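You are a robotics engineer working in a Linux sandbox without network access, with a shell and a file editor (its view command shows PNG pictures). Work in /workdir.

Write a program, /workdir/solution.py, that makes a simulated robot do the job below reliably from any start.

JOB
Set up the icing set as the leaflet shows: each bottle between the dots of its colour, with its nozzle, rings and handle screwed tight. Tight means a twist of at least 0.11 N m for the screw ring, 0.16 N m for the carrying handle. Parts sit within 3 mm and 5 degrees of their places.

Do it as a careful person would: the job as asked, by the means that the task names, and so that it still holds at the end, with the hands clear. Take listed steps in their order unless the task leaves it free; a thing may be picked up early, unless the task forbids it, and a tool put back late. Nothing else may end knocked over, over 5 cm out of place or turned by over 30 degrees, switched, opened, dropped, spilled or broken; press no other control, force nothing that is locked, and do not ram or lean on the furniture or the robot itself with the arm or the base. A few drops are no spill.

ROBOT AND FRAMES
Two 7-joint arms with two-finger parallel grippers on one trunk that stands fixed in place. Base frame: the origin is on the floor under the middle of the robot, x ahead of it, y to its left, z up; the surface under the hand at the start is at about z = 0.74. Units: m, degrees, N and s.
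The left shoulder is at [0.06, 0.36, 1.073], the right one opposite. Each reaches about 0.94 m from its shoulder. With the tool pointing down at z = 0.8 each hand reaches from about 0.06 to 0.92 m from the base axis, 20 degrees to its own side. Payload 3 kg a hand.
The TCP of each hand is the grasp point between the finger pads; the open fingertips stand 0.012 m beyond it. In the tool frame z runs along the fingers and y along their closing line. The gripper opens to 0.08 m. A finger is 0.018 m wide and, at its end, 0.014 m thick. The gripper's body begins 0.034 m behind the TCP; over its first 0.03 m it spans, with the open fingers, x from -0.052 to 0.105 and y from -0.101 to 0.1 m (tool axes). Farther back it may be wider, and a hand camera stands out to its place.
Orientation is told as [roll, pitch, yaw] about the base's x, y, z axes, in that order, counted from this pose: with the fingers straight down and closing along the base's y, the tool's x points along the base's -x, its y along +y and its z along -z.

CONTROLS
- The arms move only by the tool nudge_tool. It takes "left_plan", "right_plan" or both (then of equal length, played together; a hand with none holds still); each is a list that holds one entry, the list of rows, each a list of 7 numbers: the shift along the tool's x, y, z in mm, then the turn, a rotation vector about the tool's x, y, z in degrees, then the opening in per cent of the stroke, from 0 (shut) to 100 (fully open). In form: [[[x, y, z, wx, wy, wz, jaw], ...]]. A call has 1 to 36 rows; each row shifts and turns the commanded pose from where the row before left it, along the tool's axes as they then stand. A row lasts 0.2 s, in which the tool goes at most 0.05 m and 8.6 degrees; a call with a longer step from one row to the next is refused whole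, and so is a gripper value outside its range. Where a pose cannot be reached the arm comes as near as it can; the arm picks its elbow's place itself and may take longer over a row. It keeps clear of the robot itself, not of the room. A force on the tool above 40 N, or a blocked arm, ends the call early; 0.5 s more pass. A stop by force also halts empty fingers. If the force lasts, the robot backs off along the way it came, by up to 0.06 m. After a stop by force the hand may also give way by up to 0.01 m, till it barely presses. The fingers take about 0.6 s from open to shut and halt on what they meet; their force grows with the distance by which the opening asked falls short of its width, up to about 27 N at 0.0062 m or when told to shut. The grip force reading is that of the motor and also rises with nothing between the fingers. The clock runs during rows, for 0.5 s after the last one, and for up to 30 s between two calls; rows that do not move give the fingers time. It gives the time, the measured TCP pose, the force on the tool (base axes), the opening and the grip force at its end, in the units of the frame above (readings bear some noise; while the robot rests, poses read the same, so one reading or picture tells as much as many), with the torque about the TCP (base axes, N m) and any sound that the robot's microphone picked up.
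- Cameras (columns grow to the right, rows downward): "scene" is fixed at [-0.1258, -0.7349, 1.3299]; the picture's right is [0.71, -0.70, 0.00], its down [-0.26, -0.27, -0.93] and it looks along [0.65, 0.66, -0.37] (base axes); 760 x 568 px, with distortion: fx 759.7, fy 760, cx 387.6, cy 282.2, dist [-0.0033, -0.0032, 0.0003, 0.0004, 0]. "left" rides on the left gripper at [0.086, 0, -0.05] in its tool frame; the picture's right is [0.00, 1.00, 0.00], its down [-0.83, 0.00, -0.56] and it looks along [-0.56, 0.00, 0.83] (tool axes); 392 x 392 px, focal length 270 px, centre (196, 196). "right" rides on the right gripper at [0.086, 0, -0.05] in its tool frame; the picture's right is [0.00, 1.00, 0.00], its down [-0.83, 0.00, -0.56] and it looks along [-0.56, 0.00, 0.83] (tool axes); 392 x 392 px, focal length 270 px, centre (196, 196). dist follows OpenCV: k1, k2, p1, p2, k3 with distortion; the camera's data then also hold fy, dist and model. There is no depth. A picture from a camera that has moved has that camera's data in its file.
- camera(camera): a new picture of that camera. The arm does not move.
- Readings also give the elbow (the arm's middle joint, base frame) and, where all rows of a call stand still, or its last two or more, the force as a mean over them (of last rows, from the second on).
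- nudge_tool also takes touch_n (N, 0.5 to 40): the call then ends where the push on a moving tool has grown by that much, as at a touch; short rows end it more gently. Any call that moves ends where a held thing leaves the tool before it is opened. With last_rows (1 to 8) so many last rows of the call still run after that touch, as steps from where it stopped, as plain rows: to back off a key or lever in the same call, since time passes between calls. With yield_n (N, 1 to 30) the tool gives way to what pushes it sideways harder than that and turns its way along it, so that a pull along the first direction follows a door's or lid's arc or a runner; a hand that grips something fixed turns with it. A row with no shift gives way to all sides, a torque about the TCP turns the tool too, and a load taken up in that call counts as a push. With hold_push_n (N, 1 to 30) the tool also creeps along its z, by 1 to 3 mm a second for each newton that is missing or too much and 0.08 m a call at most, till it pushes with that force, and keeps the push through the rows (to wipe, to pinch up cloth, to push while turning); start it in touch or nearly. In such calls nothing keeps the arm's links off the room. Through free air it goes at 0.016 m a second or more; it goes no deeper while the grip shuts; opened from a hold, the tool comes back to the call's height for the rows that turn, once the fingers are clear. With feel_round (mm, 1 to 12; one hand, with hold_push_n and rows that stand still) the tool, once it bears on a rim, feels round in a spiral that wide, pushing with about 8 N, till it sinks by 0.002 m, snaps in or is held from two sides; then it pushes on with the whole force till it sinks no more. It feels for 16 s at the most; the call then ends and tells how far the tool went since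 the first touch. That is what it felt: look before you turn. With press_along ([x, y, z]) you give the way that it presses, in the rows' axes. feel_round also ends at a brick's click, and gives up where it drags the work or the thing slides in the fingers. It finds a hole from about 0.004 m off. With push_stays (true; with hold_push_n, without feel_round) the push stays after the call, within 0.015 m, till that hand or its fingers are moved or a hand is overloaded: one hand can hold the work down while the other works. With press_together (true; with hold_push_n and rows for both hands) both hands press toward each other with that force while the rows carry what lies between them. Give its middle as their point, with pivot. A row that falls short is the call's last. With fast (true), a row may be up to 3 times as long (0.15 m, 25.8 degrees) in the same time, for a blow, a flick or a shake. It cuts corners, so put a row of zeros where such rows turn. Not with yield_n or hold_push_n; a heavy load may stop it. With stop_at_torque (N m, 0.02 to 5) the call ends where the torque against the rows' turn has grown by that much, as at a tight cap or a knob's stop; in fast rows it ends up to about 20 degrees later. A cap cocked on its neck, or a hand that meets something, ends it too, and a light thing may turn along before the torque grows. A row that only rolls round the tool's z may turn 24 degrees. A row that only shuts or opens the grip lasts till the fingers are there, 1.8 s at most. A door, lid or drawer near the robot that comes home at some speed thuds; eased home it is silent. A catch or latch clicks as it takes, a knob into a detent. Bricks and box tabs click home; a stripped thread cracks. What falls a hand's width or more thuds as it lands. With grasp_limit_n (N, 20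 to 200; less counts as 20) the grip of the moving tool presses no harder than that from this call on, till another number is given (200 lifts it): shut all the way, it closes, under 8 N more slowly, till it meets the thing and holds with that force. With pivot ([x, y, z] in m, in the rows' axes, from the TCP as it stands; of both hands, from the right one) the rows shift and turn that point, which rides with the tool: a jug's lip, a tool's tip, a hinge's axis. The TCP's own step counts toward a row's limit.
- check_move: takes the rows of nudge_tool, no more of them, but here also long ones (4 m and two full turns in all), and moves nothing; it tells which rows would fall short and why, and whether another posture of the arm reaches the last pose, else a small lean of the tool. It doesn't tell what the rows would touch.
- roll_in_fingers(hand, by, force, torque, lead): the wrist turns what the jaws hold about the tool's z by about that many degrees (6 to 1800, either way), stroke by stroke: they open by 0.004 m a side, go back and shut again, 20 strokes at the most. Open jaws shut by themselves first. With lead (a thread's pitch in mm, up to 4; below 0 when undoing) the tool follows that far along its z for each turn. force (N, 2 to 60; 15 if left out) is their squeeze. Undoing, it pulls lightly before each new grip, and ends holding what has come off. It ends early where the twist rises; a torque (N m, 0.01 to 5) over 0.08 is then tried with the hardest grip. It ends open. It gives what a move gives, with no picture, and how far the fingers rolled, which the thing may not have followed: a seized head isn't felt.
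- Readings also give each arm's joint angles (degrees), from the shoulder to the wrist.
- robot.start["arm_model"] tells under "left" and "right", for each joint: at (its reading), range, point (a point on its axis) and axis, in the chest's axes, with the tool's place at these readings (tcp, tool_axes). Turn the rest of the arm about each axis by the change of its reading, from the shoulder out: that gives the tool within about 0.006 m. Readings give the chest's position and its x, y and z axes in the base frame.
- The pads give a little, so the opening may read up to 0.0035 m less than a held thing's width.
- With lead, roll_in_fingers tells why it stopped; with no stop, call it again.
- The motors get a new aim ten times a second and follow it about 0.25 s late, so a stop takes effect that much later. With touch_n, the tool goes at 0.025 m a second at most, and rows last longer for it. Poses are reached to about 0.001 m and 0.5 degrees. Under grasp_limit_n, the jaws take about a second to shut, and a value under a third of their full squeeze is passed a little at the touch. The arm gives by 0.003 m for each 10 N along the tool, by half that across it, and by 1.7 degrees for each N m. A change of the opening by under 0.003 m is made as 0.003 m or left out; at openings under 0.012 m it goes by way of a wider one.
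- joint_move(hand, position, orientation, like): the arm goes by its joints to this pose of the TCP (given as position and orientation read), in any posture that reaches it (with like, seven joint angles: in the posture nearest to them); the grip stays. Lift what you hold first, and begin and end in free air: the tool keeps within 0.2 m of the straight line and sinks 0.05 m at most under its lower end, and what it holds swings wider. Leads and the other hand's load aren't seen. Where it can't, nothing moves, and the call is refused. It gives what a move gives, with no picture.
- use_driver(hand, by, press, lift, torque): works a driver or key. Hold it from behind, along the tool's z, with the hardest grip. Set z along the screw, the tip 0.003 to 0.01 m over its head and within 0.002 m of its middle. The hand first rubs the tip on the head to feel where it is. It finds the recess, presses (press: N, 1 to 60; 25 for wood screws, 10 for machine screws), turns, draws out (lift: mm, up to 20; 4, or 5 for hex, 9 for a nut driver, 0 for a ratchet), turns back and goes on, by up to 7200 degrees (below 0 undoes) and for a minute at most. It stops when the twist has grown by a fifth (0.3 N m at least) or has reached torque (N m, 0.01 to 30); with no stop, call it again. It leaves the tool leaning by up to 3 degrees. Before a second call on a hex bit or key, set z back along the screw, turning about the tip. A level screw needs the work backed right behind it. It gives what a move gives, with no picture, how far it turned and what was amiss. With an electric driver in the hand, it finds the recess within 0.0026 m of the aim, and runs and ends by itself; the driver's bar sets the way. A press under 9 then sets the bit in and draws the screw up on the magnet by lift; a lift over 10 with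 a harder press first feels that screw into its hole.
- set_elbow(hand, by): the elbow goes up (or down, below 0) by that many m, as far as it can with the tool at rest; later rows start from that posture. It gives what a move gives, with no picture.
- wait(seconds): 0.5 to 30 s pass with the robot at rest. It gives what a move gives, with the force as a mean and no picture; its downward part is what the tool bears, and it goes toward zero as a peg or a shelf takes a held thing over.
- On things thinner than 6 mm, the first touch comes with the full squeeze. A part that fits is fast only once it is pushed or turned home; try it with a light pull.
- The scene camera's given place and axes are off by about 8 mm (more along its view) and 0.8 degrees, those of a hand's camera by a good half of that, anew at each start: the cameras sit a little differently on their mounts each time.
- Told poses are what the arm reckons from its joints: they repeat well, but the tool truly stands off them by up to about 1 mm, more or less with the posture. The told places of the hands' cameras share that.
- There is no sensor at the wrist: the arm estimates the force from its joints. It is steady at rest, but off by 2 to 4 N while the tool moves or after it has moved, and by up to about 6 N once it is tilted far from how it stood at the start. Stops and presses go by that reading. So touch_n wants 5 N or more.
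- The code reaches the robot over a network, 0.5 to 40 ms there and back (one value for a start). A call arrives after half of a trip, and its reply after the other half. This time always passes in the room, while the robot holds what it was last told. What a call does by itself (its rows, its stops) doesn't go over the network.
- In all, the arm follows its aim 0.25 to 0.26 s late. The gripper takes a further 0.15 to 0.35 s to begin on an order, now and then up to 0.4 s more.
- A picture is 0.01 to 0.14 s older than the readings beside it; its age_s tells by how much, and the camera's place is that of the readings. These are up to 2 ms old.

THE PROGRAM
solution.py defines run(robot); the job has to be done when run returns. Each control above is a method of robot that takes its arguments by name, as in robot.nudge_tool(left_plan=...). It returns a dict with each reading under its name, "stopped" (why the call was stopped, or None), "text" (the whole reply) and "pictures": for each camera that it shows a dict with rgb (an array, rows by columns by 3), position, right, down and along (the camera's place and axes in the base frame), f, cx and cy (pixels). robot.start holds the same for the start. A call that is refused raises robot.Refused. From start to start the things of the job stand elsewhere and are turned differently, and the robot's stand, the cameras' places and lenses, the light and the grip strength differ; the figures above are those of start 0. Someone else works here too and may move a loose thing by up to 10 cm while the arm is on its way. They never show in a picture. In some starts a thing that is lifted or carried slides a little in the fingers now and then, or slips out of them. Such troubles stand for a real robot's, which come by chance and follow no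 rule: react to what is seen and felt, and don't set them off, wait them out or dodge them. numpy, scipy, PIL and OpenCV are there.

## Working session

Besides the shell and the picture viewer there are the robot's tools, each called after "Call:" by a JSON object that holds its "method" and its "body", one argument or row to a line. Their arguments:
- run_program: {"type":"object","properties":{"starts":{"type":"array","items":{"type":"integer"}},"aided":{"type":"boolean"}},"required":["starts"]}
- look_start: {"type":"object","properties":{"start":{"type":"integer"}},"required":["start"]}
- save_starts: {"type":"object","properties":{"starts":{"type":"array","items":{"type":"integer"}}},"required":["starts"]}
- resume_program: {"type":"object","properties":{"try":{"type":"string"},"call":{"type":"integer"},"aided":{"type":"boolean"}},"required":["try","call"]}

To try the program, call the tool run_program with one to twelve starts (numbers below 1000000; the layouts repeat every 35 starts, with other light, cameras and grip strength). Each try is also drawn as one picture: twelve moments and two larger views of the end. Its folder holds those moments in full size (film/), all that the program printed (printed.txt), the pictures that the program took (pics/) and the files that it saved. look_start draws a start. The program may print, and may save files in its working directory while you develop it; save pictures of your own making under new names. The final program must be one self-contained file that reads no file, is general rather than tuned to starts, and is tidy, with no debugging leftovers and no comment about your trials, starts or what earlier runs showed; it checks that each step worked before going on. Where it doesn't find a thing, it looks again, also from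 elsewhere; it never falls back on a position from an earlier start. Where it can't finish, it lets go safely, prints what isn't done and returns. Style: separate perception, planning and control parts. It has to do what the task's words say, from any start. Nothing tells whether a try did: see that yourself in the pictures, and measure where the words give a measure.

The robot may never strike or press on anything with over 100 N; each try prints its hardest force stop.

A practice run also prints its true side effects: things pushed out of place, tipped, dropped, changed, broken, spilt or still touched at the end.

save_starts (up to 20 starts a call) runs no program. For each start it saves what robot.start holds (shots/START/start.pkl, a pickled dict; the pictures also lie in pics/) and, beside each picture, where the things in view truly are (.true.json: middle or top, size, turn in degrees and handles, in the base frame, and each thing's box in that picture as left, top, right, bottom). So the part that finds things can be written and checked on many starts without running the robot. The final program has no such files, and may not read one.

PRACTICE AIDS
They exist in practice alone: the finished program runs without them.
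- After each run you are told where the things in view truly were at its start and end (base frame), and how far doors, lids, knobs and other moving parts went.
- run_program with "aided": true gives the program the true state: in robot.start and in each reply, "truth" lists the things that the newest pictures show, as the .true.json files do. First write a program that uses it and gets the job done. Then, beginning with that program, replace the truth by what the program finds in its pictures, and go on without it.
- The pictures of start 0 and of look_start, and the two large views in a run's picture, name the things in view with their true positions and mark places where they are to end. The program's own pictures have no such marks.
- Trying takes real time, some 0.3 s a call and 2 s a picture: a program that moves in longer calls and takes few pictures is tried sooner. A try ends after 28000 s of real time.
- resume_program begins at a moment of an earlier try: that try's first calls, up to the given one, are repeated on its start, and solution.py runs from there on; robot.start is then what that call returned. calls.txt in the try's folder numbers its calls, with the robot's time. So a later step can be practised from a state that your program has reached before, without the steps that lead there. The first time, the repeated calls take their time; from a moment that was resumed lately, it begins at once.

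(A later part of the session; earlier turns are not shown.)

```bash
cd /workdir; for a in "90 1160 1175" "96 800 818" "96 918 931" "99 580 594" "98 615 628" "98 680 693"; do set -- $a; echo "== $a"; ./L 24 $1 $2 $3 190 | grep -vE "refit (ring|rack|handle|pink|green|choc)" | tail -n 9; done
```

```text
== 90 1160 1175
1163.9 #364 nudge l 9 [0.4109,-0.0449,0.8666] [0.0,-0.0,-29.0] F [0.6,-0.6,-0.4] op 0.0501 
1166.5 #365 nudge l 9 [0.4206,-0.0384,0.8647] [-0.0,0.0,-91.0] F [1.3,-0.3,0.4] op 0.0501 
1166.5 refit silver nozzle [80] sup 0.75 seen 1.00 moved [-0.3,-0.8,-0.1] at [0.4203,-0.0388,0.7609] tilt 0.2 err [0.3,-0.8,0.9] tilt 0
1166.5 refit silver nozzle [78,79,80] sup 0.73 seen 1.00 moved [0.1,0.6,0.6] at [0.4204,-0.0381,0.7616] tilt 0.3 err [0.4,-0.1,1.6] tilt 0
1169.3 #367 nudge l 3 [0.4205,-0.0382,0.8053] [0.0,0.0,-91.0] F [1.0,0.2,0.8] op 0.0339 
1172.8 #368 nudge l 14 {touch_n: 12} [0.4202,-0.0379,0.7647] [0.0,0.0,-91.0] F [1.4,0.1,1.3] op 0.0339 
1174.1 #369 nudge l 1 [0.4202,-0.0378,0.7648] [0.0,0.0,-91.0] F [1.4,0.1,1.2] op 0.0 
1174.1 PRINT Setback: the fingers did not close on the silver nozzle.
== 96 800 818
 805.9 #234 nudge r 8 [0.3418,-0.4708,1.0811] [-0.0,0.0,0.0] F [-0.6,-0.4,0.0] op 0.027 
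 808.2 #235 nudge l 7 [0.4045,0.2611,0.9788] [0.0,0.0,-37.0] F [-0.2,0.2,3.0] op 0.0502 
 811.4 #236 nudge l 8 [0.4788,0.0202,0.8628] [-0.0,0.0,-80.0] F [2.3,0.5,1.0] op 0.0502 
 811.4 TRUE gold round nozzle [0.48,0.018,0.76] yaw -73.0 tilt 0 was [0.48,0.019,0.799]
 811.4 refit gold nozzle [51] sup 0.98 seen 1.00 moved [0.1,-3.3,-0.1] at [0.4801,0.0167,0.7603] tilt 0.0 err [0.1,-1.3,0.3] tilt 0
 813.1 #238 nudge l 3 [0.4795,0.0164,0.8031] [-0.0,0.0,-80.0] F [2.6,1.9,2.1] op 0.0343 
 816.6 #239 nudge l 14 {touch_n: 12} [0.4797,0.017,0.7628] [-0.0,0.0,-80.0] F [-0.2,1.5,1.0] op 0.0343 
 817.9 #240 nudge l 1 [0.4796,0.0171,0.7628] [-0.0,0.0,-80.0] F [-0.1,1.6,1.1] op 0.0 
 817.9 PRINT Setback: the fingers did not close on the gold nozzle.
== 96 918 931
 922.4 #280 nudge r 7 [0.7081,-0.0111,0.8565] [-0.0,-2.0,-28.0] F [0.8,-1.1,0.0] op 0.05 
 922.4 refit blue nozzle [61] sup 0.85 seen 0.81 moved [0.6,0.1,-1.6] at [0.7146,-0.0144,0.7489] tilt 103.5 err [1.6,-0.4,0.9] tilt 105
 922.4 refit blue nozzle [59,60,61] sup 0.77 seen 0.92 moved [-0.5,0.2,1.0] at [0.7141,-0.0142,0.7499] tilt 103.5 err [1.1,-0.2,1.9] tilt 105
 925.5 #282 nudge r 3 [0.7109,-0.012,0.7956] [-0.0,-3.0,-28.0] F [-0.4,-0.8,-1.0] op 0.0281 
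 929.4 #283 nudge r 15 {touch_n: 12} [0.7126,-0.0125,0.7535] [-0.0,-2.0,-29.0] F [-1.0,-0.2,2.9] op 0.0281 
 930.8 #284 nudge r 1 [0.7128,-0.0124,0.7534] [0.0,-2.0,-29.0] F [-0.3,-0.6,3.2] op 0.0219 
 930.8 PRINT Setback: the fingers did not close on the blue nozzle.
== 99 580 594
 580.7 #237 nudge l 9 [0.4825,0.2086,0.9736] [1.0,1.0,-44.0] F [-1.2,-0.3,0.4] op 0.0498 
 583.6 #238 nudge l 10 [0.6416,-0.0848,0.8531] [1.0,3.0,-94.0] F [-0.2,0.2,1.0] op 0.0498 
 583.6 refit silver nozzle [60] sup 0.58 seen 1.00 moved [-1.9,-0.9,-0.2] at [0.6436,-0.0794,0.7493] tilt 101.7 err [-1.4,-0.4,0.3] tilt 105
 583.6 refit silver nozzle [58,59,60] sup 0.59 seen 1.00 moved [1.9,0.7,0.1] at [0.6447,-0.0787,0.7493] tilt 102.1 err [-0.3,0.3,0.3] tilt 105
 588.2 #240 nudge l 3 [0.6435,-0.0845,0.7925] [-0.0,4.0,-93.0] F [-0.9,-1.6,0.1] op 0.0279 
 592.1 #241 nudge l 15 {touch_n: 12} [0.6449,-0.0819,0.7528] [0.0,4.0,-93.0] F [-2.2,1.0,4.9] op 0.0279 
 593.6 #242 nudge l 1 [0.6452,-0.0817,0.7529] [-0.0,4.0,-93.0] F [-0.3,-0.2,4.7] op 0.0225 
 593.6 PRINT Setback: the fingers did not close on the silver nozzle.
== 98 615 628
 618.8 #230 nudge r 5 [0.658,-0.1309,0.8566] [1.0,0.0,79.0] F [0.4,-0.3,1.5] op 0.0497 
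 618.8 refit blue nozzle [56] sup 0.77 seen 1.00 moved [1.0,1.0,-1.3] at [0.6567,-0.1279,0.7487] tilt 106.6 err [-0.3,1.1,-0.3] tilt 105
 618.8 refit blue nozzle [52,53,56] sup 0.72 seen 1.00 moved [-0.7,-0.9,1.5] at [0.6563,-0.1289,0.7501] tilt 107.0 err [-0.7,0.1,1.1] tilt 105
 622.6 #232 nudge r 3 [0.6566,-0.1309,0.7964] [1.0,1.0,79.0] F [0.0,-0.9,3.0] op 0.0276 
 626.5 #233 nudge r 15 {touch_n: 12} [0.6562,-0.131,0.7532] [1.0,1.0,79.0] F [0.5,-0.9,3.7] op 0.0276 
 627.8 #234 nudge r 1 [0.6562,-0.131,0.7533] [1.0,1.0,79.0] F [0.8,-0.9,3.1] op 0.022 
 627.8 PRINT Setback: the fingers did not close on the blue nozzle.
== 98 680 693
 680.4 #248 nudge r 8 [0.6448,-0.1212,0.8586] [-1.0,0.0,24.0] F [-0.2,-0.2,0.4] op 0.05 
 683.5 #249 nudge r 8 [0.6563,-0.128,0.8599] [1.0,1.0,77.0] F [-0.3,-0.5,0.9] op 0.05 
 683.5 refit blue nozzle [61] sup 0.77 seen 1.00 moved [1.3,1.0,-2.3] at [0.6553,-0.126,0.7484] tilt 106.6 err [0.3,1.0,-0.6] tilt 105
 683.5 refit blue nozzle [59,60,61] sup 0.71 seen 1.00 moved [-0.9,-1.0,2.0] at [0.6548,-0.1271,0.7503] tilt 106.8 err [-0.2,-0.1,1.3] tilt 105
 686.7 #251 nudge r 3 [0.6547,-0.1285,0.7998] [1.0,1.0,78.0] F [0.1,0.4,1.0] op 0.028 
 690.7 #252 nudge r 16 {touch_n: 12} [0.6543,-0.1292,0.7533] [1.0,1.0,78.0] F [0.8,-0.1,1.7] op 0.028 
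 692.1 #253 nudge r 1 [0.6544,-0.1294,0.7533] [1.0,1.0,78.0] F [0.8,0.0,1.7] op 0.022 
 692.1 PRINT Setback: the fingers did not close on the blue nozzle.
```

```bash
cd /workdir; ./L 24 101 820 1100 200 | grep -E "TRUE blue|drag|touch_n|DUMP.*drag" | cut -c1-170 | head -30; ./L 24 95 170 745 200 | grep -E "TRUE pink|-- drag|touch_n: 15|DUMP.*drag|plan.*cost" | cut -c1-170 | head -40
```

```text
 831.7 TRUE blue leaf nozzle [0.653,-0.011,0.749] yaw -130.0 tilt 105 was [0.782,-0.148,0.767]
 883.2 DUMP 18 drag
 883.2 -- drag blue nozzle
 924.9 #318 nudge r 5 {touch_n: 6} [0.65,-0.0061,0.7844] [21.0,-12.0,58.0] F [0.7,-1.1,-0.5] op 0.0 
 926.9 #319 nudge r 5 {touch_n: 6} [0.6505,-0.0061,0.7751] [21.0,-12.0,58.0] F [1.2,1.0,1.7] op 0.0 STOP stopped in row 5 (right hand): TOUCH 
 935.8 #321 nudge r 36 {touch_n: 15} [0.5462,0.0212,0.7714] [21.0,-12.0,58.0] F [1.6,0.4,1.3] op 0.0 
 938.8 #322 nudge r 11 {touch_n: 15} [0.5142,0.0288,0.7702] [21.0,-12.0,58.0] F [1.0,1.2,-0.1] op 0.0 
 943.6 TRUE blue leaf nozzle [0.642,-0.004,0.748] yaw -127.0 tilt 104 was [0.653,-0.011,0.749]
 974.1 DUMP 21 drag
 974.1 -- drag blue nozzle
1009.4 #336 nudge r 5 {touch_n: 6} [0.6395,0.0019,0.7835] [21.0,-12.0,58.0] F [0.7,-1.0,1.3] op 0.0 
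1011.4 #337 nudge r 5 {touch_n: 6} [0.64,0.0019,0.775] [21.0,-12.0,58.0] F [0.7,-0.5,1.6] op 0.0 STOP stopped in row 5 (right hand): TOUCH 
1020.3 #339 nudge r 36 {touch_n: 15} [0.5381,0.0305,0.7747] [21.0,-12.0,58.0] F [0.8,-0.1,0.1] op 0.0 
1024.0 #340 nudge r 15 {touch_n: 15} [0.4962,0.0424,0.7754] [21.0,-12.0,58.0] F [1.2,-2.1,1.1] op 0.0 
1028.9 TRUE blue leaf nozzle [0.624,0.006,0.748] yaw -123.0 tilt 104 was [0.642,-0.004,0.748]
1051.3 DUMP 24 drag
1051.3 -- drag blue nozzle
1088.1 #354 nudge r 5 {touch_n: 6} [0.6328,0.0048,0.7796] [-13.0,-21.0,62.0] F [0.3,0.4,-0.2] op 0.0 
1089.8 #355 nudge r 5 {touch_n: 6} [0.6338,0.0046,0.7772] [-13.0,-21.0,62.0] F [1.6,-0.4,0.8] op 0.0 STOP stopped in row 4 (right hand): TOUCH 
1098.9 #357 nudge r 36 {touch_n: 15} [0.5292,0.0323,0.7767] [-13.0,-21.0,62.0] F [1.2,-1.4,0.2] op 0.0 
 207.6 DUMP 6 drag
 207.6 -- drag pink bottle
 245.3 #89 nudge l 14 {touch_n: 15} [0.7097,0.3168,0.8083] [0.0,-0.0,-60.0] F [1.8,-3.3,4.3] op 0.0 
 252.3 TRUE pink icing bottle [0.704,0.324,0.768] yaw -140.0 tilt 90 was [0.731,0.297,0.768]
 276.2 plan chocolate bottle 0.3s (left,cost 0.47,[0.071,0.0,0.057,0.0],[0.747,0.483,0.81],[0.61,0.06,43.91,51.49],[0.4,0.02,0.811],[0.4,-0.0,21.04,45.0])
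 276.2 DUMP 9 drag
 276.2 -- drag pink bottle
 321.2 #108 nudge l 10 {touch_n: 15} [0.6895,0.3366,0.8081] [0.0,0.0,-60.0] F [0.0,-1.7,3.9] op 0.0 
 328.8 TRUE pink icing bottle [0.683,0.344,0.768] yaw -140.0 tilt 90 was [0.704,0.324,0.768]
 371.9 plan chocolate bottle 0.1s (left,cost 0.47,[0.071,0.0,0.057,0.0],[0.747,0.483,0.81],[0.61,0.06,43.91,51.49],[0.4,0.02,0.811],[0.4,-0.0,21.04,45.0])
 371.9 DUMP 12 drag
 371.9 -- drag pink bottle
 415.6 #127 nudge l 10 {touch_n: 15} [0.7114,0.3162,0.8085] [0.0,-0.0,-60.0] F [-0.7,-0.5,5.2] op 0.0 
 422.8 TRUE pink icing bottle [0.705,0.324,0.768] yaw -140.0 tilt 90 was [0.683,0.344,0.768]
 465.9 plan chocolate bottle 0.2s (left,cost 0.47,[0.071,0.0,0.057,0.0],[0.747,0.483,0.81],[0.61,0.06,43.91,51.49],[0.4,0.02,0.811],[0.4,-0.0,21.04,45.0])
 465.9 DUMP 15 drag
 465.9 -- drag pink bottle
 510.5 #146 nudge l 11 {touch_n: 15} [0.6855,0.3298,0.8084] [0.0,0.0,-60.0] F [2.1,-1.5,5.3] op 0.0 
 517.1 TRUE pink icing bottle [0.68,0.338,0.768] yaw -140.0 tilt 90 was [0.705,0.324,0.768]
 560.1 plan chocolate bottle 0.1s (left,cost 0.47,[0.071,0.0,0.057,0.0],[0.747,0.483,0.81],[0.61,0.06,43.91,51.49],[0.4,0.02,0.811],[0.4,-0.0,21.04,45.0])
 560.1 DUMP 18 drag
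 560.1 -- drag pink bottle
 605.2 #165 nudge l 10 {touch_n: 15} [0.658,0.3369,0.8065] [0.0,-0.0,-60.0] F [0.6,-1.2,0.6] op 0.0 
 611.1 TRUE pink icing bottle [0.647,0.335,0.762] yaw 73.0 tilt 90 was [0.68,0.338,0.768]
 653.6 plan pink bottle 1.2s (left,cost 4.46,[0.022,105.0,0.0549,0.012],[0.626,0.358,0.774],[0.47,-42.49,16.4,-92.03],[0.4,-0.01,0.777],[0.47,16.14,37.43,26.83])
 653.6 plan pink bottle 3.7s (left,cost 2.68,[0.066,80.0,0.0549,0.0],[0.4,0.037,0.762],[0.38,-7.62,3.03,49.38],[0.42,0.1,0.806],[0.58,37.28,104.42,18.07])
 653.6 plan pink bottle 0.3s (left,cost 0.48,[0.022,-90.0,0.0549,0.0],[0.628,0.355,0.763],[0.49,0.09,25.08,48.09],[0.4,0.047,0.766],[0.39,0.0,13.38,47.38])
 653.6 plan pink bottle 2.5s (right,cost 3.50,[0.066,80.0,0.0549,0.0],[0.4,0.003,0.762],[0.4,7.19,5.35,-45.66],[0.4,0.02,0.806],[0.4,118.95,75.82,7.47])
 653.6 plan pink bottle 0.2s (left,cost 0.61,[0.022,-90.0,0.0549,0.0],[0.628,0.355,0.763],[0.49,0.09,25.08,48.09],[0.427,0.02,0.766],[0.42,0.0,17.3,137.19])
 653.6 plan pink bottle 3.1s (left,cost 2.95,[0.066,80.0,0.0549,0.0],[0.383,0.02,0.762],[0.38,7.62,3.03,-49.38],[0.42,0.1,0.806],[0.58,37.28,104.42,18.07])
 653.6 plan pink bottle 0.2s (left,cost 0.65,[0.022,-90.0,0.0549,0.0],[0.628,0.355,0.763],[0.49,0.09,25.08,48.09],[0.373,0.02,0.766],[0.39,0.0,13.38,-47.38])
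 653.6 plan pink bottle 0.8s (left,cost 2.18,[0.066,80.0,0.0549,0.0],[0.417,0.02,0.762],[0.44,-14.43,28.35,150.24],[0.42,0.1,0.806],[0.58,37.28,104.42,18.07])
 686.5 TRUE pink icing bottle [0.4,0.021,0.806] yaw 77.0 tilt 90 was [0.647,0.335,0.762]
 696.6 TRUE pink icing bottle [0.399,0.02,0.762] yaw -180.0 tilt 90 was [0.4,0.021,0.806]
 712.6 plan pink bottle 4.4s (left,cost 2.19,[0.066,80.0,0.0549,0.0],[0.415,0.02,0.763],[0.44,-14.6,28.27,150.04],[0.42,0.1,0.806],[0.58,37.28,104.42,18.07])
```

```bash
cd /workdir && wc -l src/*.py && cat build.sh && ls runs | tail -5 && free -m
```

```text
   140 src/p0_head.py
   122 src/p1_view.py
   114 src/p2_shapes.py
    74 src/p3_fit.py
   125 src/p4_caddy.py
   456 src/p5_find.py
   508 src/p6_plan.py
   728 src/p7_ctrl.py
  2267 total
#!/bin/bash
cd /workdir; cat src/p*.py > solution.py
if [ "$1" != final ]; then cat dev/tail.py >> solution.py; [ -n "$1" ] && cat dev/$1 >> solution.py; fi
python -c "compile(open('/workdir/solution.py').read(),'s','exec')" && wc -l solution.py
024_start94
024_start95
024_start96
024_start98
024_start99
               total        used        free      shared  buff/cache   available
Mem:            3984         365        3339          13         515        3618
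Swap:              0           0           0
```

```bash
cd /workdir && cat src/p0_head.py src/p1_view.py src/p2_shapes.py
```

```text
"""Sets up the icing set: bottles into the caddy, nozzles into the bottles, rings and handle screwed tight.

The file has three parts. Perception finds the things in the hand cameras' pictures, planning chooses hands,
grasps and paths, and control moves the arms and checks every step. Units are metres and degrees.
"""
import itertools
from collections import Counter
from contextlib import suppress
from functools import cache, partial

import cv2
import numpy as np
from scipy import ndimage
from scipy.optimize import least_squares
from scipy.spatial import ConvexHull, KDTree
from scipy.spatial.transform import Rotation

# The set, as its leaflet shows it. COLOURS runs anticlockwise round the caddy.
COLOURS = ("pink", "green", "chocolate")
NOZZLE_FOR = {"pink": "gold", "green": "blue", "chocolate": "silver"}
TABLE = 0.740
CADDY_RADIUS, CADDY_HEIGHT = 0.095, 0.035
POCKET_CIRCLE, POCKET_FLOOR, POCKET_HALF = 0.055, 0.010, 0.023
DOT_RADIUS, DOT_CIRCLE, DOT_SPREAD, DOT_HEIGHT = 0.007, 0.072, 29.0, 0.0355
RACK_HEIGHT, RACK_HOLES, RACK_PEG, SPIGOT = 0.014, (-0.085, -0.030, 0.025), 0.083, 0.007
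LEAFLET_WIDTH = 0.42
NECK_TOP, RING_START, RING_SEAT, HANDLE_START = 0.098, 0.0955, 0.089, 0.005

# The robot.
SIDES = {"left": 1, "right": -1}
OTHER = {"left": "right", "right": "left"}
STROKE = 0.08
PAD_CORNER = np.array([0.009, 0.0093, 0.009])
CAMERA_PLACE, CAMERA_PITCH = np.array([0.086, 0.0, -0.05]), 34.0
TOOL_DOWN = np.diag([-1.0, 1.0, -1.0])
UP = np.array([0.0, 0.0, 1.0])


# ----------------------------------------------------------------------------------------------------------------
# Geometry
# ----------------------------------------------------------------------------------------------------------------

def vec(*values):
    return np.array(values, float)


def unit(v):
    return v / max(np.linalg.norm(v), 1e-12)


def turn(axis, degrees):
    return Rotation.from_rotvec(unit(np.asarray(axis, float)) * np.radians(degrees)).as_matrix()


def turn_between(a, b):
    """The rotation vector of the shortest turn from one direction to another."""
    return unit(np.cross(a, b)) * np.radians(angle_between(a, b))


def aligning(a, b):
    """The shortest turn from one direction to another."""
    return Rotation.from_rotvec(turn_between(a, b)).as_matrix()


def angle_between(a, b):
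    return np.degrees(np.arccos(np.clip(unit(a) @ unit(b), -1, 1)))


def heading(degrees):
    return vec(np.cos(np.radians(degrees)), np.sin(np.radians(degrees)), 0)


def bearing(v):
    return np.degrees(np.arctan2(v[1], v[0]))


def wrap(degrees, period=360):
    return (degrees + period / 2) % period - period / 2


def ramp(x, low, high):
    return np.clip((x - low) / (high - low), 0, 1)


def circle(radius, z, n=32):
    t = np.arange(n) * 2 * np.pi / n
    return np.c_[radius * np.cos(t), radius * np.sin(t), np.full(n, z)]


def box(x, y, z):
    return np.stack(np.meshgrid(x, y, z, indexing="ij"), -1).reshape(-1, 3).astype(float)


def block_distance(blocks, points, reach=0.035):
    """The least signed distance between boxes (low corner, high corner) and points, up to reach."""
    least = reach
    for low, high in blocks:
        close = points[((points > low - least) & (points < high + least)).all(1)]
        if len(close):
            beyond = np.maximum(low - close, close - high)
            least = min(least, (np.linalg.norm(np.maximum(beyond, 0), axis=1) + np.minimum(beyond.max(1), 0)).min())
    return least


class Pose:
    """A rigid placement: origin p and axes R (columns)."""

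    def __init__(self, p, R=np.eye(3)):
        self.p, self.R = np.array(p, float), np.array(R, float)

    def __matmul__(self, other):
        if isinstance(other, Pose):
            return Pose(self.p + self.R @ other.p, self.R @ other.R)
        return np.asarray(other) @ self.R.T + self.p

    def inverse(self):
        return Pose(-self.R.T @ self.p, self.R.T)

    def shifted(self, d):
        return Pose(self.p + d, self.R)

    def backed(self, distance):
        return self.shifted(-distance * self.axis)

    def gap(self, other):
        """Distance and angle to another pose."""
        return np.linalg.norm(other.p - self.p), np.degrees(Rotation.from_matrix(self.R.T @ other.R).magnitude())

    @property
    def axis(self):
        return self.R[:, 2]


def small_pose(x):
    return Pose(x[:3], Rotation.from_rotvec(x[3:6]).as_matrix())


# ----------------------------------------------------------------------------------------------------------------
# Perception
# ----------------------------------------------------------------------------------------------------------------

def sample(image, uv):
    """Bilinear lookup of an image at an array of (column, row) positions."""
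    uv = np.asarray(uv, np.float32)
    flat = uv.reshape(-1, 2)
    padded = np.zeros((-(-len(flat) // 256) * 256, 2), np.float32)
    padded[:len(flat)] = flat
    out = cv2.remap(image, padded.reshape(-1, 256, 2), None, cv2.INTER_LINEAR, borderMode=cv2.BORDER_REPLICATE)
    return out.reshape((-1,) + image.shape[2:])[:len(flat)].reshape(uv.shape[:-1] + image.shape[2:])


def hull(uv):
    return cv2.convexHull(uv.astype(np.float32), returnPoints=False).ravel()


def depth_inside(polygon, uv):
    """Signed distance of points from the border of a convex polygon, positive inside."""
    edge = np.roll(polygon, -1, 0) - polygon
    inward = np.c_[-edge[:, 1], edge[:, 0]] / np.maximum(np.linalg.norm(edge, axis=1), 1e-9)[:, None]
    return ((uv[:, None] - polygon) * inward).sum(-1).min(1)


def local_contrast(light):
    """How far each pixel's brightness stands off its surroundings."""
    coarse = cv2.medianBlur(np.uint8(np.clip(128 + 60 * light, 0, 255)), 31)
    return np.abs(light - (coarse - 128.0) / 60)


# Each rule takes log brightness, redness and yellowness beyond redness, all relative to the table top.
COLOUR_RULES = {
    "table": lambda light, red, tint: ramp(np.hypot(red, red + tint), 0.12, 0.06),
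    "pink": lambda light, red, tint: ramp(tint, -0.15, -0.28) * ramp(red, 0.25, 0.4),
    "green": lambda light, red, tint: ramp(tint, 0.15, 0.3) * ramp(red, 0.08, -0.02),
    "chocolate": lambda light, red, tint: ramp(red, 0.14, 0.28) * ramp(abs(tint), 0.2, 0.1) * ramp(light, -0.2, -0.5),
    "blue": lambda light, red, tint: ramp(red + tint, -0.15, -0.35),
    "gold": lambda light, red, tint: ramp(tint, 0.4, 0.65),
    "silver": lambda light, red, tint: np.maximum(
        ramp(local_contrast(light), 0.08, 0.25) * ramp(abs(tint - 0.1), 0.4, 0.25) * ramp(red + tint, -0.2, -0.1),
        0.6 * ramp(abs(red - 0.25), 0.2, 0.1) * ramp(abs(tint - 0.05), 0.18, 0.1) * ramp(light, -0.1, -0.3)),
    "wood": lambda light, red, tint: ramp(red, 0.22, 0.3) * ramp(abs(tint - 0.28), 0.22, 0.14),
    "white": lambda light, red, tint: (ramp(abs(red - 0.17), 0.12, 0.07) * ramp(abs(tint - 0.04), 0.12, 0.06)
                                       * ramp(light, -0.6, -0.2)),
}


class View:
    """One picture of a hand camera, with its geometry and the maps that the finders work on."""

    def __init__(self, picture, tool, opening, mount):
        self.rgb = picture["rgb"].astype(np.float32)
        self.focal = picture["f"]
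        self.centre = vec(picture["cx"], picture["cy"]) - 0.5
        u, _, v = np.linalg.svd(np.array([picture["right"], picture["down"], picture["along"]]).T)
        self.told = Pose(picture["position"], u @ v)
        self.tool, self.opening = tool, opening
        self.remount(mount)

        log = np.log(cv2.GaussianBlur(self.rgb, (0, 0), 0.8) + 6)
        self.tone = np.dstack([log.mean(2), log[..., 0] - log[..., 1], log[..., :2].mean(2) - log[..., 2]])
        self.tone -= self.table_tone()
        self.colour_maps = {}

        smooth = cv2.GaussianBlur(self.rgb, (0, 0), 0.7)
        mixed = smooth @ np.array([[0.33, 1.2, 0.6], [0.34, -1.2, 0.6], [0.33, 0, -1.2]], np.float32)
        level = cv2.GaussianBlur(self.rgb.mean(2), (0, 0), 5)[..., None] + 25
        self.gx = cv2.Sobel(mixed, cv2.CV_32F, 1, 0, ksize=1) / (2 * level)
        self.gy = cv2.Sobel(mixed, cv2.CV_32F, 0, 1, ksize=1) / (2 * level)
        xx, yy, xy = ((a * b).sum(2) for a, b in ((self.gx, self.gx), (self.gy, self.gy), (self.gx, self.gy)))
        grain = np.dstack([xx - yy, 2 * xy]) / (xx + yy + 0.03 ** 2)[..., None]
        self.edges = (xx + yy) / (xx + yy + 0.04 ** 2)
        self.grains = [cv2.GaussianBlur(grain, (0, 0), blur) for blur in (1.0, 1.4, 2.2)]

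    def remount(self, mount):
        self.camera = self.told @ small_pose(mount)
        self.free = np.zeros(self.rgb.shape[:2], np.uint8)
        self.free[2:-2, 2:-2] = 1
        for body in finger_bodies(-1, self.opening) + finger_bodies(1, self.opening):
            uv = self.project(self.tool @ body)
            polygon = np.round(uv[hull(uv)]).astype(np.int32)
            cv2.fillConvexPoly(self.free, polygon, 0)
            cv2.polylines(self.free, [polygon], True, 0, 8)

    def table_tone(self):
        """The colour of the blue table top, against which all other colours are judged."""
        tones = self.tone[::3, ::3][self.free[::3, ::3] > 0]
        cool = tones[:, 1] + tones[:, 2]
        return np.median(tones[cool < np.percentile(cool, 20) + 0.15], 0)

    def shows(self, colour):
        """How well each pixel matches a named colour, from 0 to 1."""
        if colour not in self.colour_maps:
            light, red, yellow = np.moveaxis(self.tone, 2, 0)
            self.colour_maps[colour] = COLOUR_RULES[colour](light, red, yellow - red).astype(np.float32)
        return self.colour_maps[colour]

    def project(self, points, camera=None):
        camera = camera or self.camera
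        q = (points - camera.p) @ camera.R
        return q[..., :2] / np.maximum(q[..., 2:], 0.005) * self.focal + self.centre

    def sample_shifted(self, image, points, shifts):
        """Looks up an image at the places of some points (columns) under each of some shifts (rows)."""
        points, shifts = (np.float32(v @ self.camera.R).T for v in (points - self.camera.p, shifts))
        x, y, z = (shift[:, None] + point for shift, point in zip(shifts, points))
        scale = np.float32(self.focal) / np.maximum(z, 0.005)
        column, row = np.float32(self.centre)
        return cv2.remap(image, x * scale + column, y * scale + row, cv2.INTER_LINEAR, borderMode=cv2.BORDER_REPLICATE)

    def sees(self, uv):
        return sample(self.free, uv) > 0

    def in_sight(self, points, blockers=()):
        """Which points lie in the picture, behind neither the fingers nor any of some (shape, pose) pairs."""
        visible = self.sees(self.project(points))
        for shape, pose in blockers:
            if visible.any():
                back = pose.inverse()
                visible[visible] = ~shape.hides(back @ self.camera.p, back @ points[visible])
        return visible

    def pixel_size(self, point):
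        return max((point - self.camera.p) @ self.camera.axis, 0.02) / self.focal


def finger_bodies(side, opening):
    """The pad and the shank of one finger as convex bodies in the tool frame."""
    pad = np.vstack([box((-0.009, 0.009), (0, 0.014), (0.010,)), box((-0.009, 0.009), (0, 0.017), (-0.009,))])
    shank = np.vstack([box((-0.011, 0.011), (0.008, 0.018), (-0.006,)), box((-0.016, 0.016), (0.018, 0.05), (-0.034,))])
    return [(body + vec(0, opening / 2, 0)) * vec(1, side, 1) for body in (pad, shank)]


def rounded_square(half, corner, z):
    t = np.radians([0, 30, 60, 90])
    arc = np.c_[half - corner + corner * np.cos(t), half - corner + corner * np.sin(t), np.full(4, z)]
    return np.vstack([arc @ turn(UP, 90 * k).T for k in range(4)])


def revolved(*profile):
    """A convex body of revolution from (height, radius) pairs in millimetres."""
    return np.vstack([circle(r / 1000, z / 1000) for z, r in profile])


def skin_of(body, planes, step):
    """Points spread over the surface of a convex body."""
    axes = [np.linspace(a, b, int((b - a) / step) + 2) for a, b in zip(body.min(0), body.max(0))]
    points = np.stack(np.meshgrid(*axes), -1).reshape(-1, 3)
    beyond = points @ planes[:, :3].T + planes[:, 3]
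    depth, face = beyond.max(1), beyond.argmax(1)
    return (points - depth[:, None] * planes[face, :3])[np.abs(depth) < step / 2]


class Shape:
    """Convex bodies stacked along z, each with a material, and flat rims (body, loop, facing up or down)."""

    def __init__(self, bodies, materials, rims=(), step=0.004):
        self.bodies, self.materials, self.rims = bodies, materials, rims
        self.points = np.vstack(bodies)
        self.height = self.points[:, 2].max()
        self.middle = vec(0, 0, self.height / 2)
        self.radius = np.linalg.norm(self.points - self.middle, axis=1).max()
        self.planes = [np.unique(ConvexHull(body).equations.round(6), axis=0) for body in bodies]
        self.boxes = np.array([(body.min(0), body.max(0)) for body in bodies])
        self.skin = np.vstack([skin_of(body, planes, step) for body, planes in zip(bodies, self.planes)])

    def hides(self, eye, points, margin=0.0012):
        """Which sight lines from an eye to some points pass through the shape; all in the shape's frame."""
        rays = points - eye
        rays *= 1 - 2 * margin / np.linalg.norm(rays, axis=1, keepdims=True)
        share = np.clip(rays @ (self.middle - eye) / (rays * rays).sum(1), 0, 1)
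        near = np.linalg.norm(eye + share[:, None] * rays - self.middle, axis=1) < self.radius + margin
        hidden = np.zeros(len(points), bool)
        for planes in self.planes if near.any() else ():
            first, last = (p @ planes[:, :3].T + planes[:, 3] - margin for p in (eye, eye + rays[near]))
            crossing = first / (first - last + 1e-12)
            enter = np.where(first > 0, np.where(last > 0, 2, crossing), 0).max(1)
            leave = np.where((first <= 0) & (last > 0), crossing, 1).min(1)
            hidden[near] |= enter < leave
        return hidden

    def encloses(self, points, margin=0.003):
        """Which points, in the shape's frame, lie well inside it."""
        return np.any([(points @ planes[:, :3].T + planes[:, 3]).max(1) < -margin for planes in self.planes], 0)

    def outline(self, pose, view, spacing=2.0):
        """Points of the visible edges in the shape's frame, with their normals in the picture."""
        eye = (pose.inverse() @ view.camera.p)[2]
        loops = [(k, body[hull(view.project(pose @ body))]) for k, body in enumerate(self.bodies)]
        polygons = [view.project(pose @ loop) for _, loop in loops]
        loops += [(k, rim) for k, rim, facing in self.rims if (eye - rim[0, 2]) * facing > 0]
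        points, normals = [], []
        for index, (k, loop) in enumerate(loops):
            loop = np.vstack([loop, loop[:1]])
            uv = view.project(pose @ loop)
            edge = np.diff(uv, axis=0)
            length = np.r_[0, np.cumsum(np.linalg.norm(edge, axis=1) + 1e-9)]
            at = np.linspace(0, length[-1], int(np.clip(length[-1] / spacing, 8, 150)), endpoint=False)
            i = np.searchsorted(length, at, side="right") - 1
            share = ((at - length[i]) / (length[i + 1] - length[i]))[:, None]
            spot = loop[i] + share * (loop[i + 1] - loop[i])
            spot_uv = view.project(pose @ spot)
            keep = (index < len(polygons)) | (depth_inside(polygons[k], spot_uv) > 0.7)
            for j, polygon in enumerate(polygons):
                in_front = eye > self.boxes[j, 0, 2] if j > k else eye < self.boxes[j, 1, 2]
                if j != k and (in_front or self.materials[j] == self.materials[k]):
                    keep &= depth_inside(polygon, spot_uv) < (0.3 if in_front else 0.8)
            points.append(spot[keep])
            normals.append((edge[i][:, ::-1] * vec(1, -1) / (length[i + 1] - length[i])[:, None])[keep])
        return np.vstack(points), np.vstack(normals)


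# The caddy's pockets and dots in its own frame, in the order of COLOURS, two dots to a pocket.
POCKETS = [Pose(POCKET_CIRCLE * heading(120 * k) + POCKET_FLOOR * UP, turn(UP, 120 * k)) for k in range(3)]
DOTS = np.array([DOT_CIRCLE * heading(120 * k + side * DOT_SPREAD) + DOT_HEIGHT * UP
                 for k in range(3) for side in (-1, 1)])

BOTTLE = Shape(
    [np.vstack([rounded_square(0.0217, 0.005, 0.0005), rounded_square(0.0217, 0.005, 0.0727),
                rounded_square(0.020, 0.005, 0.0788), rounded_square(0.0138, 0.008, 0.085)]),
     revolved((85, 12.45), (98.2, 12.45))],
    ["body", "white"], [(1, revolved((98.2, 8.9)), 1), (1, revolved((98.2, 12.45)), 1)])
RING = Shape([revolved((0, 16.45), (15.5, 16.45))], ["white"],
             [(0, revolved((15.5, 9.05)), 1), (0, revolved((15.5, 16.45)), 1),
              (0, revolved((0, 12.5)), -1), (0, revolved((0, 16.45)), -1)])
NOZZLE = Shape([revolved((0, 8), (7, 8)), revolved((7, 12), (9, 12)), revolved((9, 8.4), (19.5, 8.4), (40.8, 3))],
               ["body"] * 3)
HANDLE = Shape([revolved((0, 12), (3, 12), (20, 7), (21, 5)), revolved((21, 5), (112, 5)),
                revolved((112, 7), (118, 16.1), (137, 16.1), (140, 13.2))], ["steel", "steel", "wood"])
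RACK = Shape([box((-0.110, 0.110), (-0.028, 0.028), (0, RACK_HEIGHT))], ["wood"], step=0.005)
PEG = Shape([revolved((0, 3.5), (12, 3.5))], ["wood"])
LEAFLET = Shape([np.vstack([box((x,), (-LEAFLET_WIDTH / 2, LEAFLET_WIDTH / 2), (z,))
                            for x, z in ((0, 0), (0.135, 0.265), (0.195, 0))])], ["card"], step=0.014)
CADDY = Shape([np.vstack([circle(CADDY_RADIUS, z, 64) for z in (0, CADDY_HEIGHT)]), revolved((35, 4), (49, 4))],
              ["marble", "steel"],
              [(0, dot + circle(DOT_RADIUS, 0), 1) for dot in DOTS]
              + [(0, pocket @ rounded_square(POCKET_HALF, 0.0002, CADDY_HEIGHT - POCKET_FLOOR), 1) for pocket in POCKETS],
              step=0.008)
```

```bash
cd /workdir && cat src/p3_fit.py src/p4_caddy.py
```

```text
def edge_candidates(view, uv, normals, reach):
    """Offsets and strengths of the three clearest edges along each normal."""
    steps = np.arange(-reach - 0.5, reach + 0.6, 0.5)
    tangents = normals[:, ::-1] * vec(-1, 1)
    grid = (uv[:, None, None] + normals[:, None, None] * steps[:, None, None]
            + tangents[:, None, None] * vec(-1, 0, 1)[:, None])
    gx, gy = sample(view.gx, grid).mean(2), sample(view.gy, grid).mean(2)
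    across, along = (np.linalg.norm(gx * d[:, :1, None] + gy * d[:, 1:, None], axis=2) for d in (normals, tangents))
    across = ndimage.gaussian_filter1d(across, 1.0, axis=1, mode="nearest")
    left, middle, right = across[:, :-2], across[:, 1:-1], across[:, 2:]
    clear = np.maximum(middle - along[:, 1:-1], 0) * (middle > left) * (middle >= right)
    offsets = steps[1:-1] + 0.25 * (right - left) / np.maximum(2 * middle - left - right, 1e-6)
    best = np.argsort(-clear, axis=1)[:, :3]
    clear = np.take_along_axis(clear, best, 1)
    return np.take_along_axis(offsets, best, 1), clear / (clear + 0.04) * (clear > 0.008)


class Fit:
    """A pose found from pictures, with the share of its outline that edges confirm and the share in view."""

    def __init__(self, pose, support, seen):
        self.pose, self.support, self.seen = pose, support, seen


def fit_outline(shape, start, views, spread, reach=4.0, pivot=None, axes=np.eye(3), blockers=(), held=False,
                above=-1.0):
    """Moves a shape until its outline lies on the pictures' edges.

    spread holds how far it may shift along (m) and turn about (degrees) the given axes; edges behind the
    blockers are left out, and only those above a height on the shape count toward the support.
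    """
    scale = np.r_[spread[:3], np.radians(spread[3:])]
    middle = start @ shape.middle if pivot is None else pivot

    def posed(x):
        R = Rotation.from_rotvec(axes @ (x[3:] * scale[3:])).as_matrix()
        return Pose(middle + axes @ (x[:3] * scale[:3]) + R @ (start.p - middle), R @ start.R)

    x = np.zeros(6)
    support = seen = 0.0
    for width in (reach, max(reach / 2, 2.0), 2.0):
        pose, slopes, offsets, strengths, telling, total = posed(x), [], [], [], [], 0
        for view in views:
            points, normals = shape.outline(pose, view)
            uv = view.project(pose @ points)
            keep = ((uv > 2) & (uv < len(view.rgb) - 3)).all(1) if held else view.in_sight(pose @ points, blockers)
            total += len(keep)
            if keep.sum() < 5:
                continue
            points, normals, uv = points[keep], normals[keep], uv[keep]
            slopes.append(np.array([((view.project(posed(x + d) @ points) - uv) * normals).sum(1) / 0.01
                                    for d in np.eye(6) * 0.01]).T)
            offset, strength = edge_candidates(view, uv, normals, width)
            offsets.append(offset)
            strengths.append(strength)
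            telling += list(points[:, 2] > above)
        if not slopes:
            return Fit(start, 0.0, 0.0)
        J, offset, strength = np.vstack(slopes), np.vstack(offsets), np.vstack(strengths)
        step = np.zeros(6)
        for sigma in np.geomspace(width * 0.6, 0.6, 8):
            miss = offset - (J @ step)[:, None]
            weight = strength * np.exp(-0.5 * (miss / sigma) ** 2)
            weight /= weight.sum(1, keepdims=True) + 0.15
            trust = 0.5 / (sigma + 0.4) ** 2
            step = np.linalg.solve(trust * J.T @ (J * weight.sum(1)[:, None]) + np.eye(6),
                                   trust * J.T @ (weight * offset).sum(1) - x)
        x = x + step
        miss = offset - (J @ step)[:, None]
        confirmed = (np.minimum(strength / 0.45, 1) * np.exp(-0.5 * (miss / 0.9) ** 2)).max(1)
        support, seen = confirmed[telling].sum() / max(sum(telling), 0.25 * len(J)), len(J) / total
    return Fit(posed(x), support, seen)


def table_grid(z, step, x=(0.26, 0.94), y=(-0.56, 0.72)):
    xs, ys = np.meshgrid(np.arange(*x, step), np.arange(*y, step), indexing="ij")
    return np.dstack([xs, ys, np.full_like(xs, z)])


def masked_mean(values, mask, kernel):
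    """Local mean of a map over the cells that were seen, and the share of the kernel that was seen."""
    kernel = kernel.astype(np.float32) / kernel.sum()
    total, share = (cv2.filter2D(m.astype(np.float32), -1, kernel, borderType=cv2.BORDER_CONSTANT)
                    for m in (values * mask, mask))
    return total / np.maximum(share, 1e-3), share


def match_dots(view, caddy, turns, reach):
    """The placement near a guess at which the six dots show their colours best, and its score."""
    offsets = np.arange(-reach, reach + 1e-6, 0.002)
    shifts = np.array([[a, b, 0] for a in offsets for b in offsets])
    best = (caddy, -1.0)
    for angle in turns:
        trial = Pose(caddy.p, turn(UP, angle) @ caddy.R)
        dots = (trial @ DOTS + shifts[:, None])[:, :, None]
        step = (sample(view.tone, view.project(dots + circle(0.003, 0, 5))).mean(2)
                - np.median(sample(view.tone, view.project(dots + circle(0.011, 0, 9))), 2))
        shown = np.c_[step[:, :2, 1] / 0.3, -step[:, 2:4, 1] / 0.2, -step[:, 4:, 0] / 0.7]
        score = (np.clip(shown, -0.5, 1) * view.sees(view.project(dots[:, :, 0]))).mean(1)
        if score.max() > best[1]:
            best = (trial.shifted(shifts[score.argmax()]), score.max())
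    return best


def find_caddy(views):
    """Looks for a pale disc of the caddy's size that carries the six dots."""
    grid = table_grid(TABLE + CADDY_HEIGHT, 0.003)
    radius = np.hypot(*np.mgrid[-40:41, -40:41]) * 0.003 - CADDY_RADIUS
    best = (None, 0.45)
    for view in views:
        uv = view.project(grid)
        tone, seen = sample(view.tone, uv), view.sees(uv)
        pale = np.clip((tone[..., 1] + tone[..., 2]) / 0.3, 0, 1) * (tone[..., 0] > -0.4)
        inner, _ = masked_mean(pale, seen, (radius < 0) & (radius > -0.015))
        outer, share = masked_mean(pale, seen, (radius > 0) & (radius < 0.015))
        score = (inner - outer) * (share > 0.5)
        if score.max() > 0.25:
            centre = grid.reshape(-1, 3)[score.argmax()]
            found = match_dots(view, Pose(vec(*centre[:2], TABLE)), np.arange(0, 360, 4), 0.006)
            best = max(best, found, key=lambda f: f[1])
    return best[0]


def dot_centres(view, caddy):
    """Sub-pixel picture positions of those dots that show whole, by index."""
    radii, ring = np.arange(0.003, 0.0101, 0.0002), circle(1, 0)
    design = np.c_[np.ones(len(ring)), ring[:, :2]]
    found = {}
    for index, dot in enumerate(caddy @ DOTS):
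        if not view.sees(view.project(dot + 0.009 * ring)).all():
            continue
        for _ in range(4):
            spokes = sample(view.rgb, view.project(dot + ring[:, None] * radii[:, None]))
            outside = spokes[:, -4:].mean(1)[:, None]
            contrast = spokes[:, :3].mean((0, 1)) - outside
            share = ((spokes - outside) * contrast).sum(2) / ((contrast ** 2).sum(2) + 1)
            extent = np.clip(share, -0.1, 1.1).sum(1) * 0.0002 + 0.0029
            weight = np.ones(len(ring))
            for _ in range(6):
                x = np.linalg.lstsq(design * weight[:, None], extent * weight, rcond=None)[0]
                weight = 1 / np.hypot(1, (design @ x - extent) / 0.0003)
            dot = dot + vec(x[1], x[2], 0)
        if abs(x[0] - DOT_RADIUS) < 0.001 and np.median(np.abs(design @ x - extent)) < 0.0004:
            found[index] = view.project(dot)
    return found


def pad_corners(view):
    """The outer tip corner of each dark finger pad: its place on the tool and in the picture."""
    offsets = np.arange(-120, 121) * 0.0001
    zs, ys = np.meshgrid(offsets, offsets, indexing="ij")
    corners = []
    for side in (-1, 1):
        corner = (PAD_CORNER + vec(0, view.opening / 2, 0)) * vec(1, side, 1)
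        plane = corner + np.dstack([0 * ys, side * ys, zs])
        patch = cv2.GaussianBlur(sample(view.rgb, view.project(view.tool @ plane)).mean(2), (0, 0), 3)
        along_z, along_y = np.gradient(patch)
        side_edge = np.roll(ndimage.uniform_filter1d(along_y, 70, axis=0), 45, 0)
        tip_edge = np.roll(ndimage.uniform_filter1d(along_z, 60, axis=1), 45, 1)
        score = (np.maximum(side_edge, 0) * np.maximum(tip_edge, 0))[80:161, 80:161]
        if score.max() > 0.3:
            spot = plane[80:161, 80:161].reshape(-1, 3)[score.argmax()]
            corners.append((view.tool @ corner, view.project(view.tool @ spot)))
    return corners


def adjust(views, dots, corners, caddy, mount):
    """Least squares for the caddy's placement and the camera's mount, from dots and pad corners."""
    def unpack(x):
        return Pose(caddy.p + x[:3], turn(UP, np.degrees(x[3])) @ caddy.R), mount + x[4:]

    def residuals(x):
        placed, trial = unpack(x)
        parts = [[(placed.p[2] - TABLE) / 0.002], trial / vec(0.015, 0.015, 0.03, 0.025, 0.025, 0.025)]
        for view, found, tips in zip(views, dots, corners):
            camera = view.told @ small_pose(trial)
            parts += [view.project(placed @ DOTS[i], camera) - uv for i, uv in found.items()]
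            parts += [0.5 * (view.project(point, camera) - uv) for point, uv in tips]
        return np.concatenate(parts)

    result = least_squares(residuals, np.zeros(10), loss="soft_l1", f_scale=0.5, x_scale=1e-3)
    return *unpack(result.x), np.median(np.abs(result.fun))


def calibrate(views, caddy):
    """Finds how the camera sits on its hand from several views of the caddy and of the finger pads."""
    matches = [match_dots(view, caddy, (-3, 0, 3), 0.026) for view in views]
    dots = [dot_centres(view, match) if score > 0.4 else {} for view, (match, score) in zip(views, matches)]
    corners, mount, error = [[] for _ in views], np.zeros(6), np.inf
    for _ in range(3):
        if sum(len(found) for found in dots) < 5:
            return None
        caddy, mount, error = adjust(views, dots, corners, caddy, mount)
        for view in views:
            view.remount(mount)
        dots, corners = [dot_centres(view, caddy) for view in views], [pad_corners(view) for view in views]
    return (mount, caddy) if error < 0.6 and sum(len(found) >= 4 for found in dots) >= 3 else None
```

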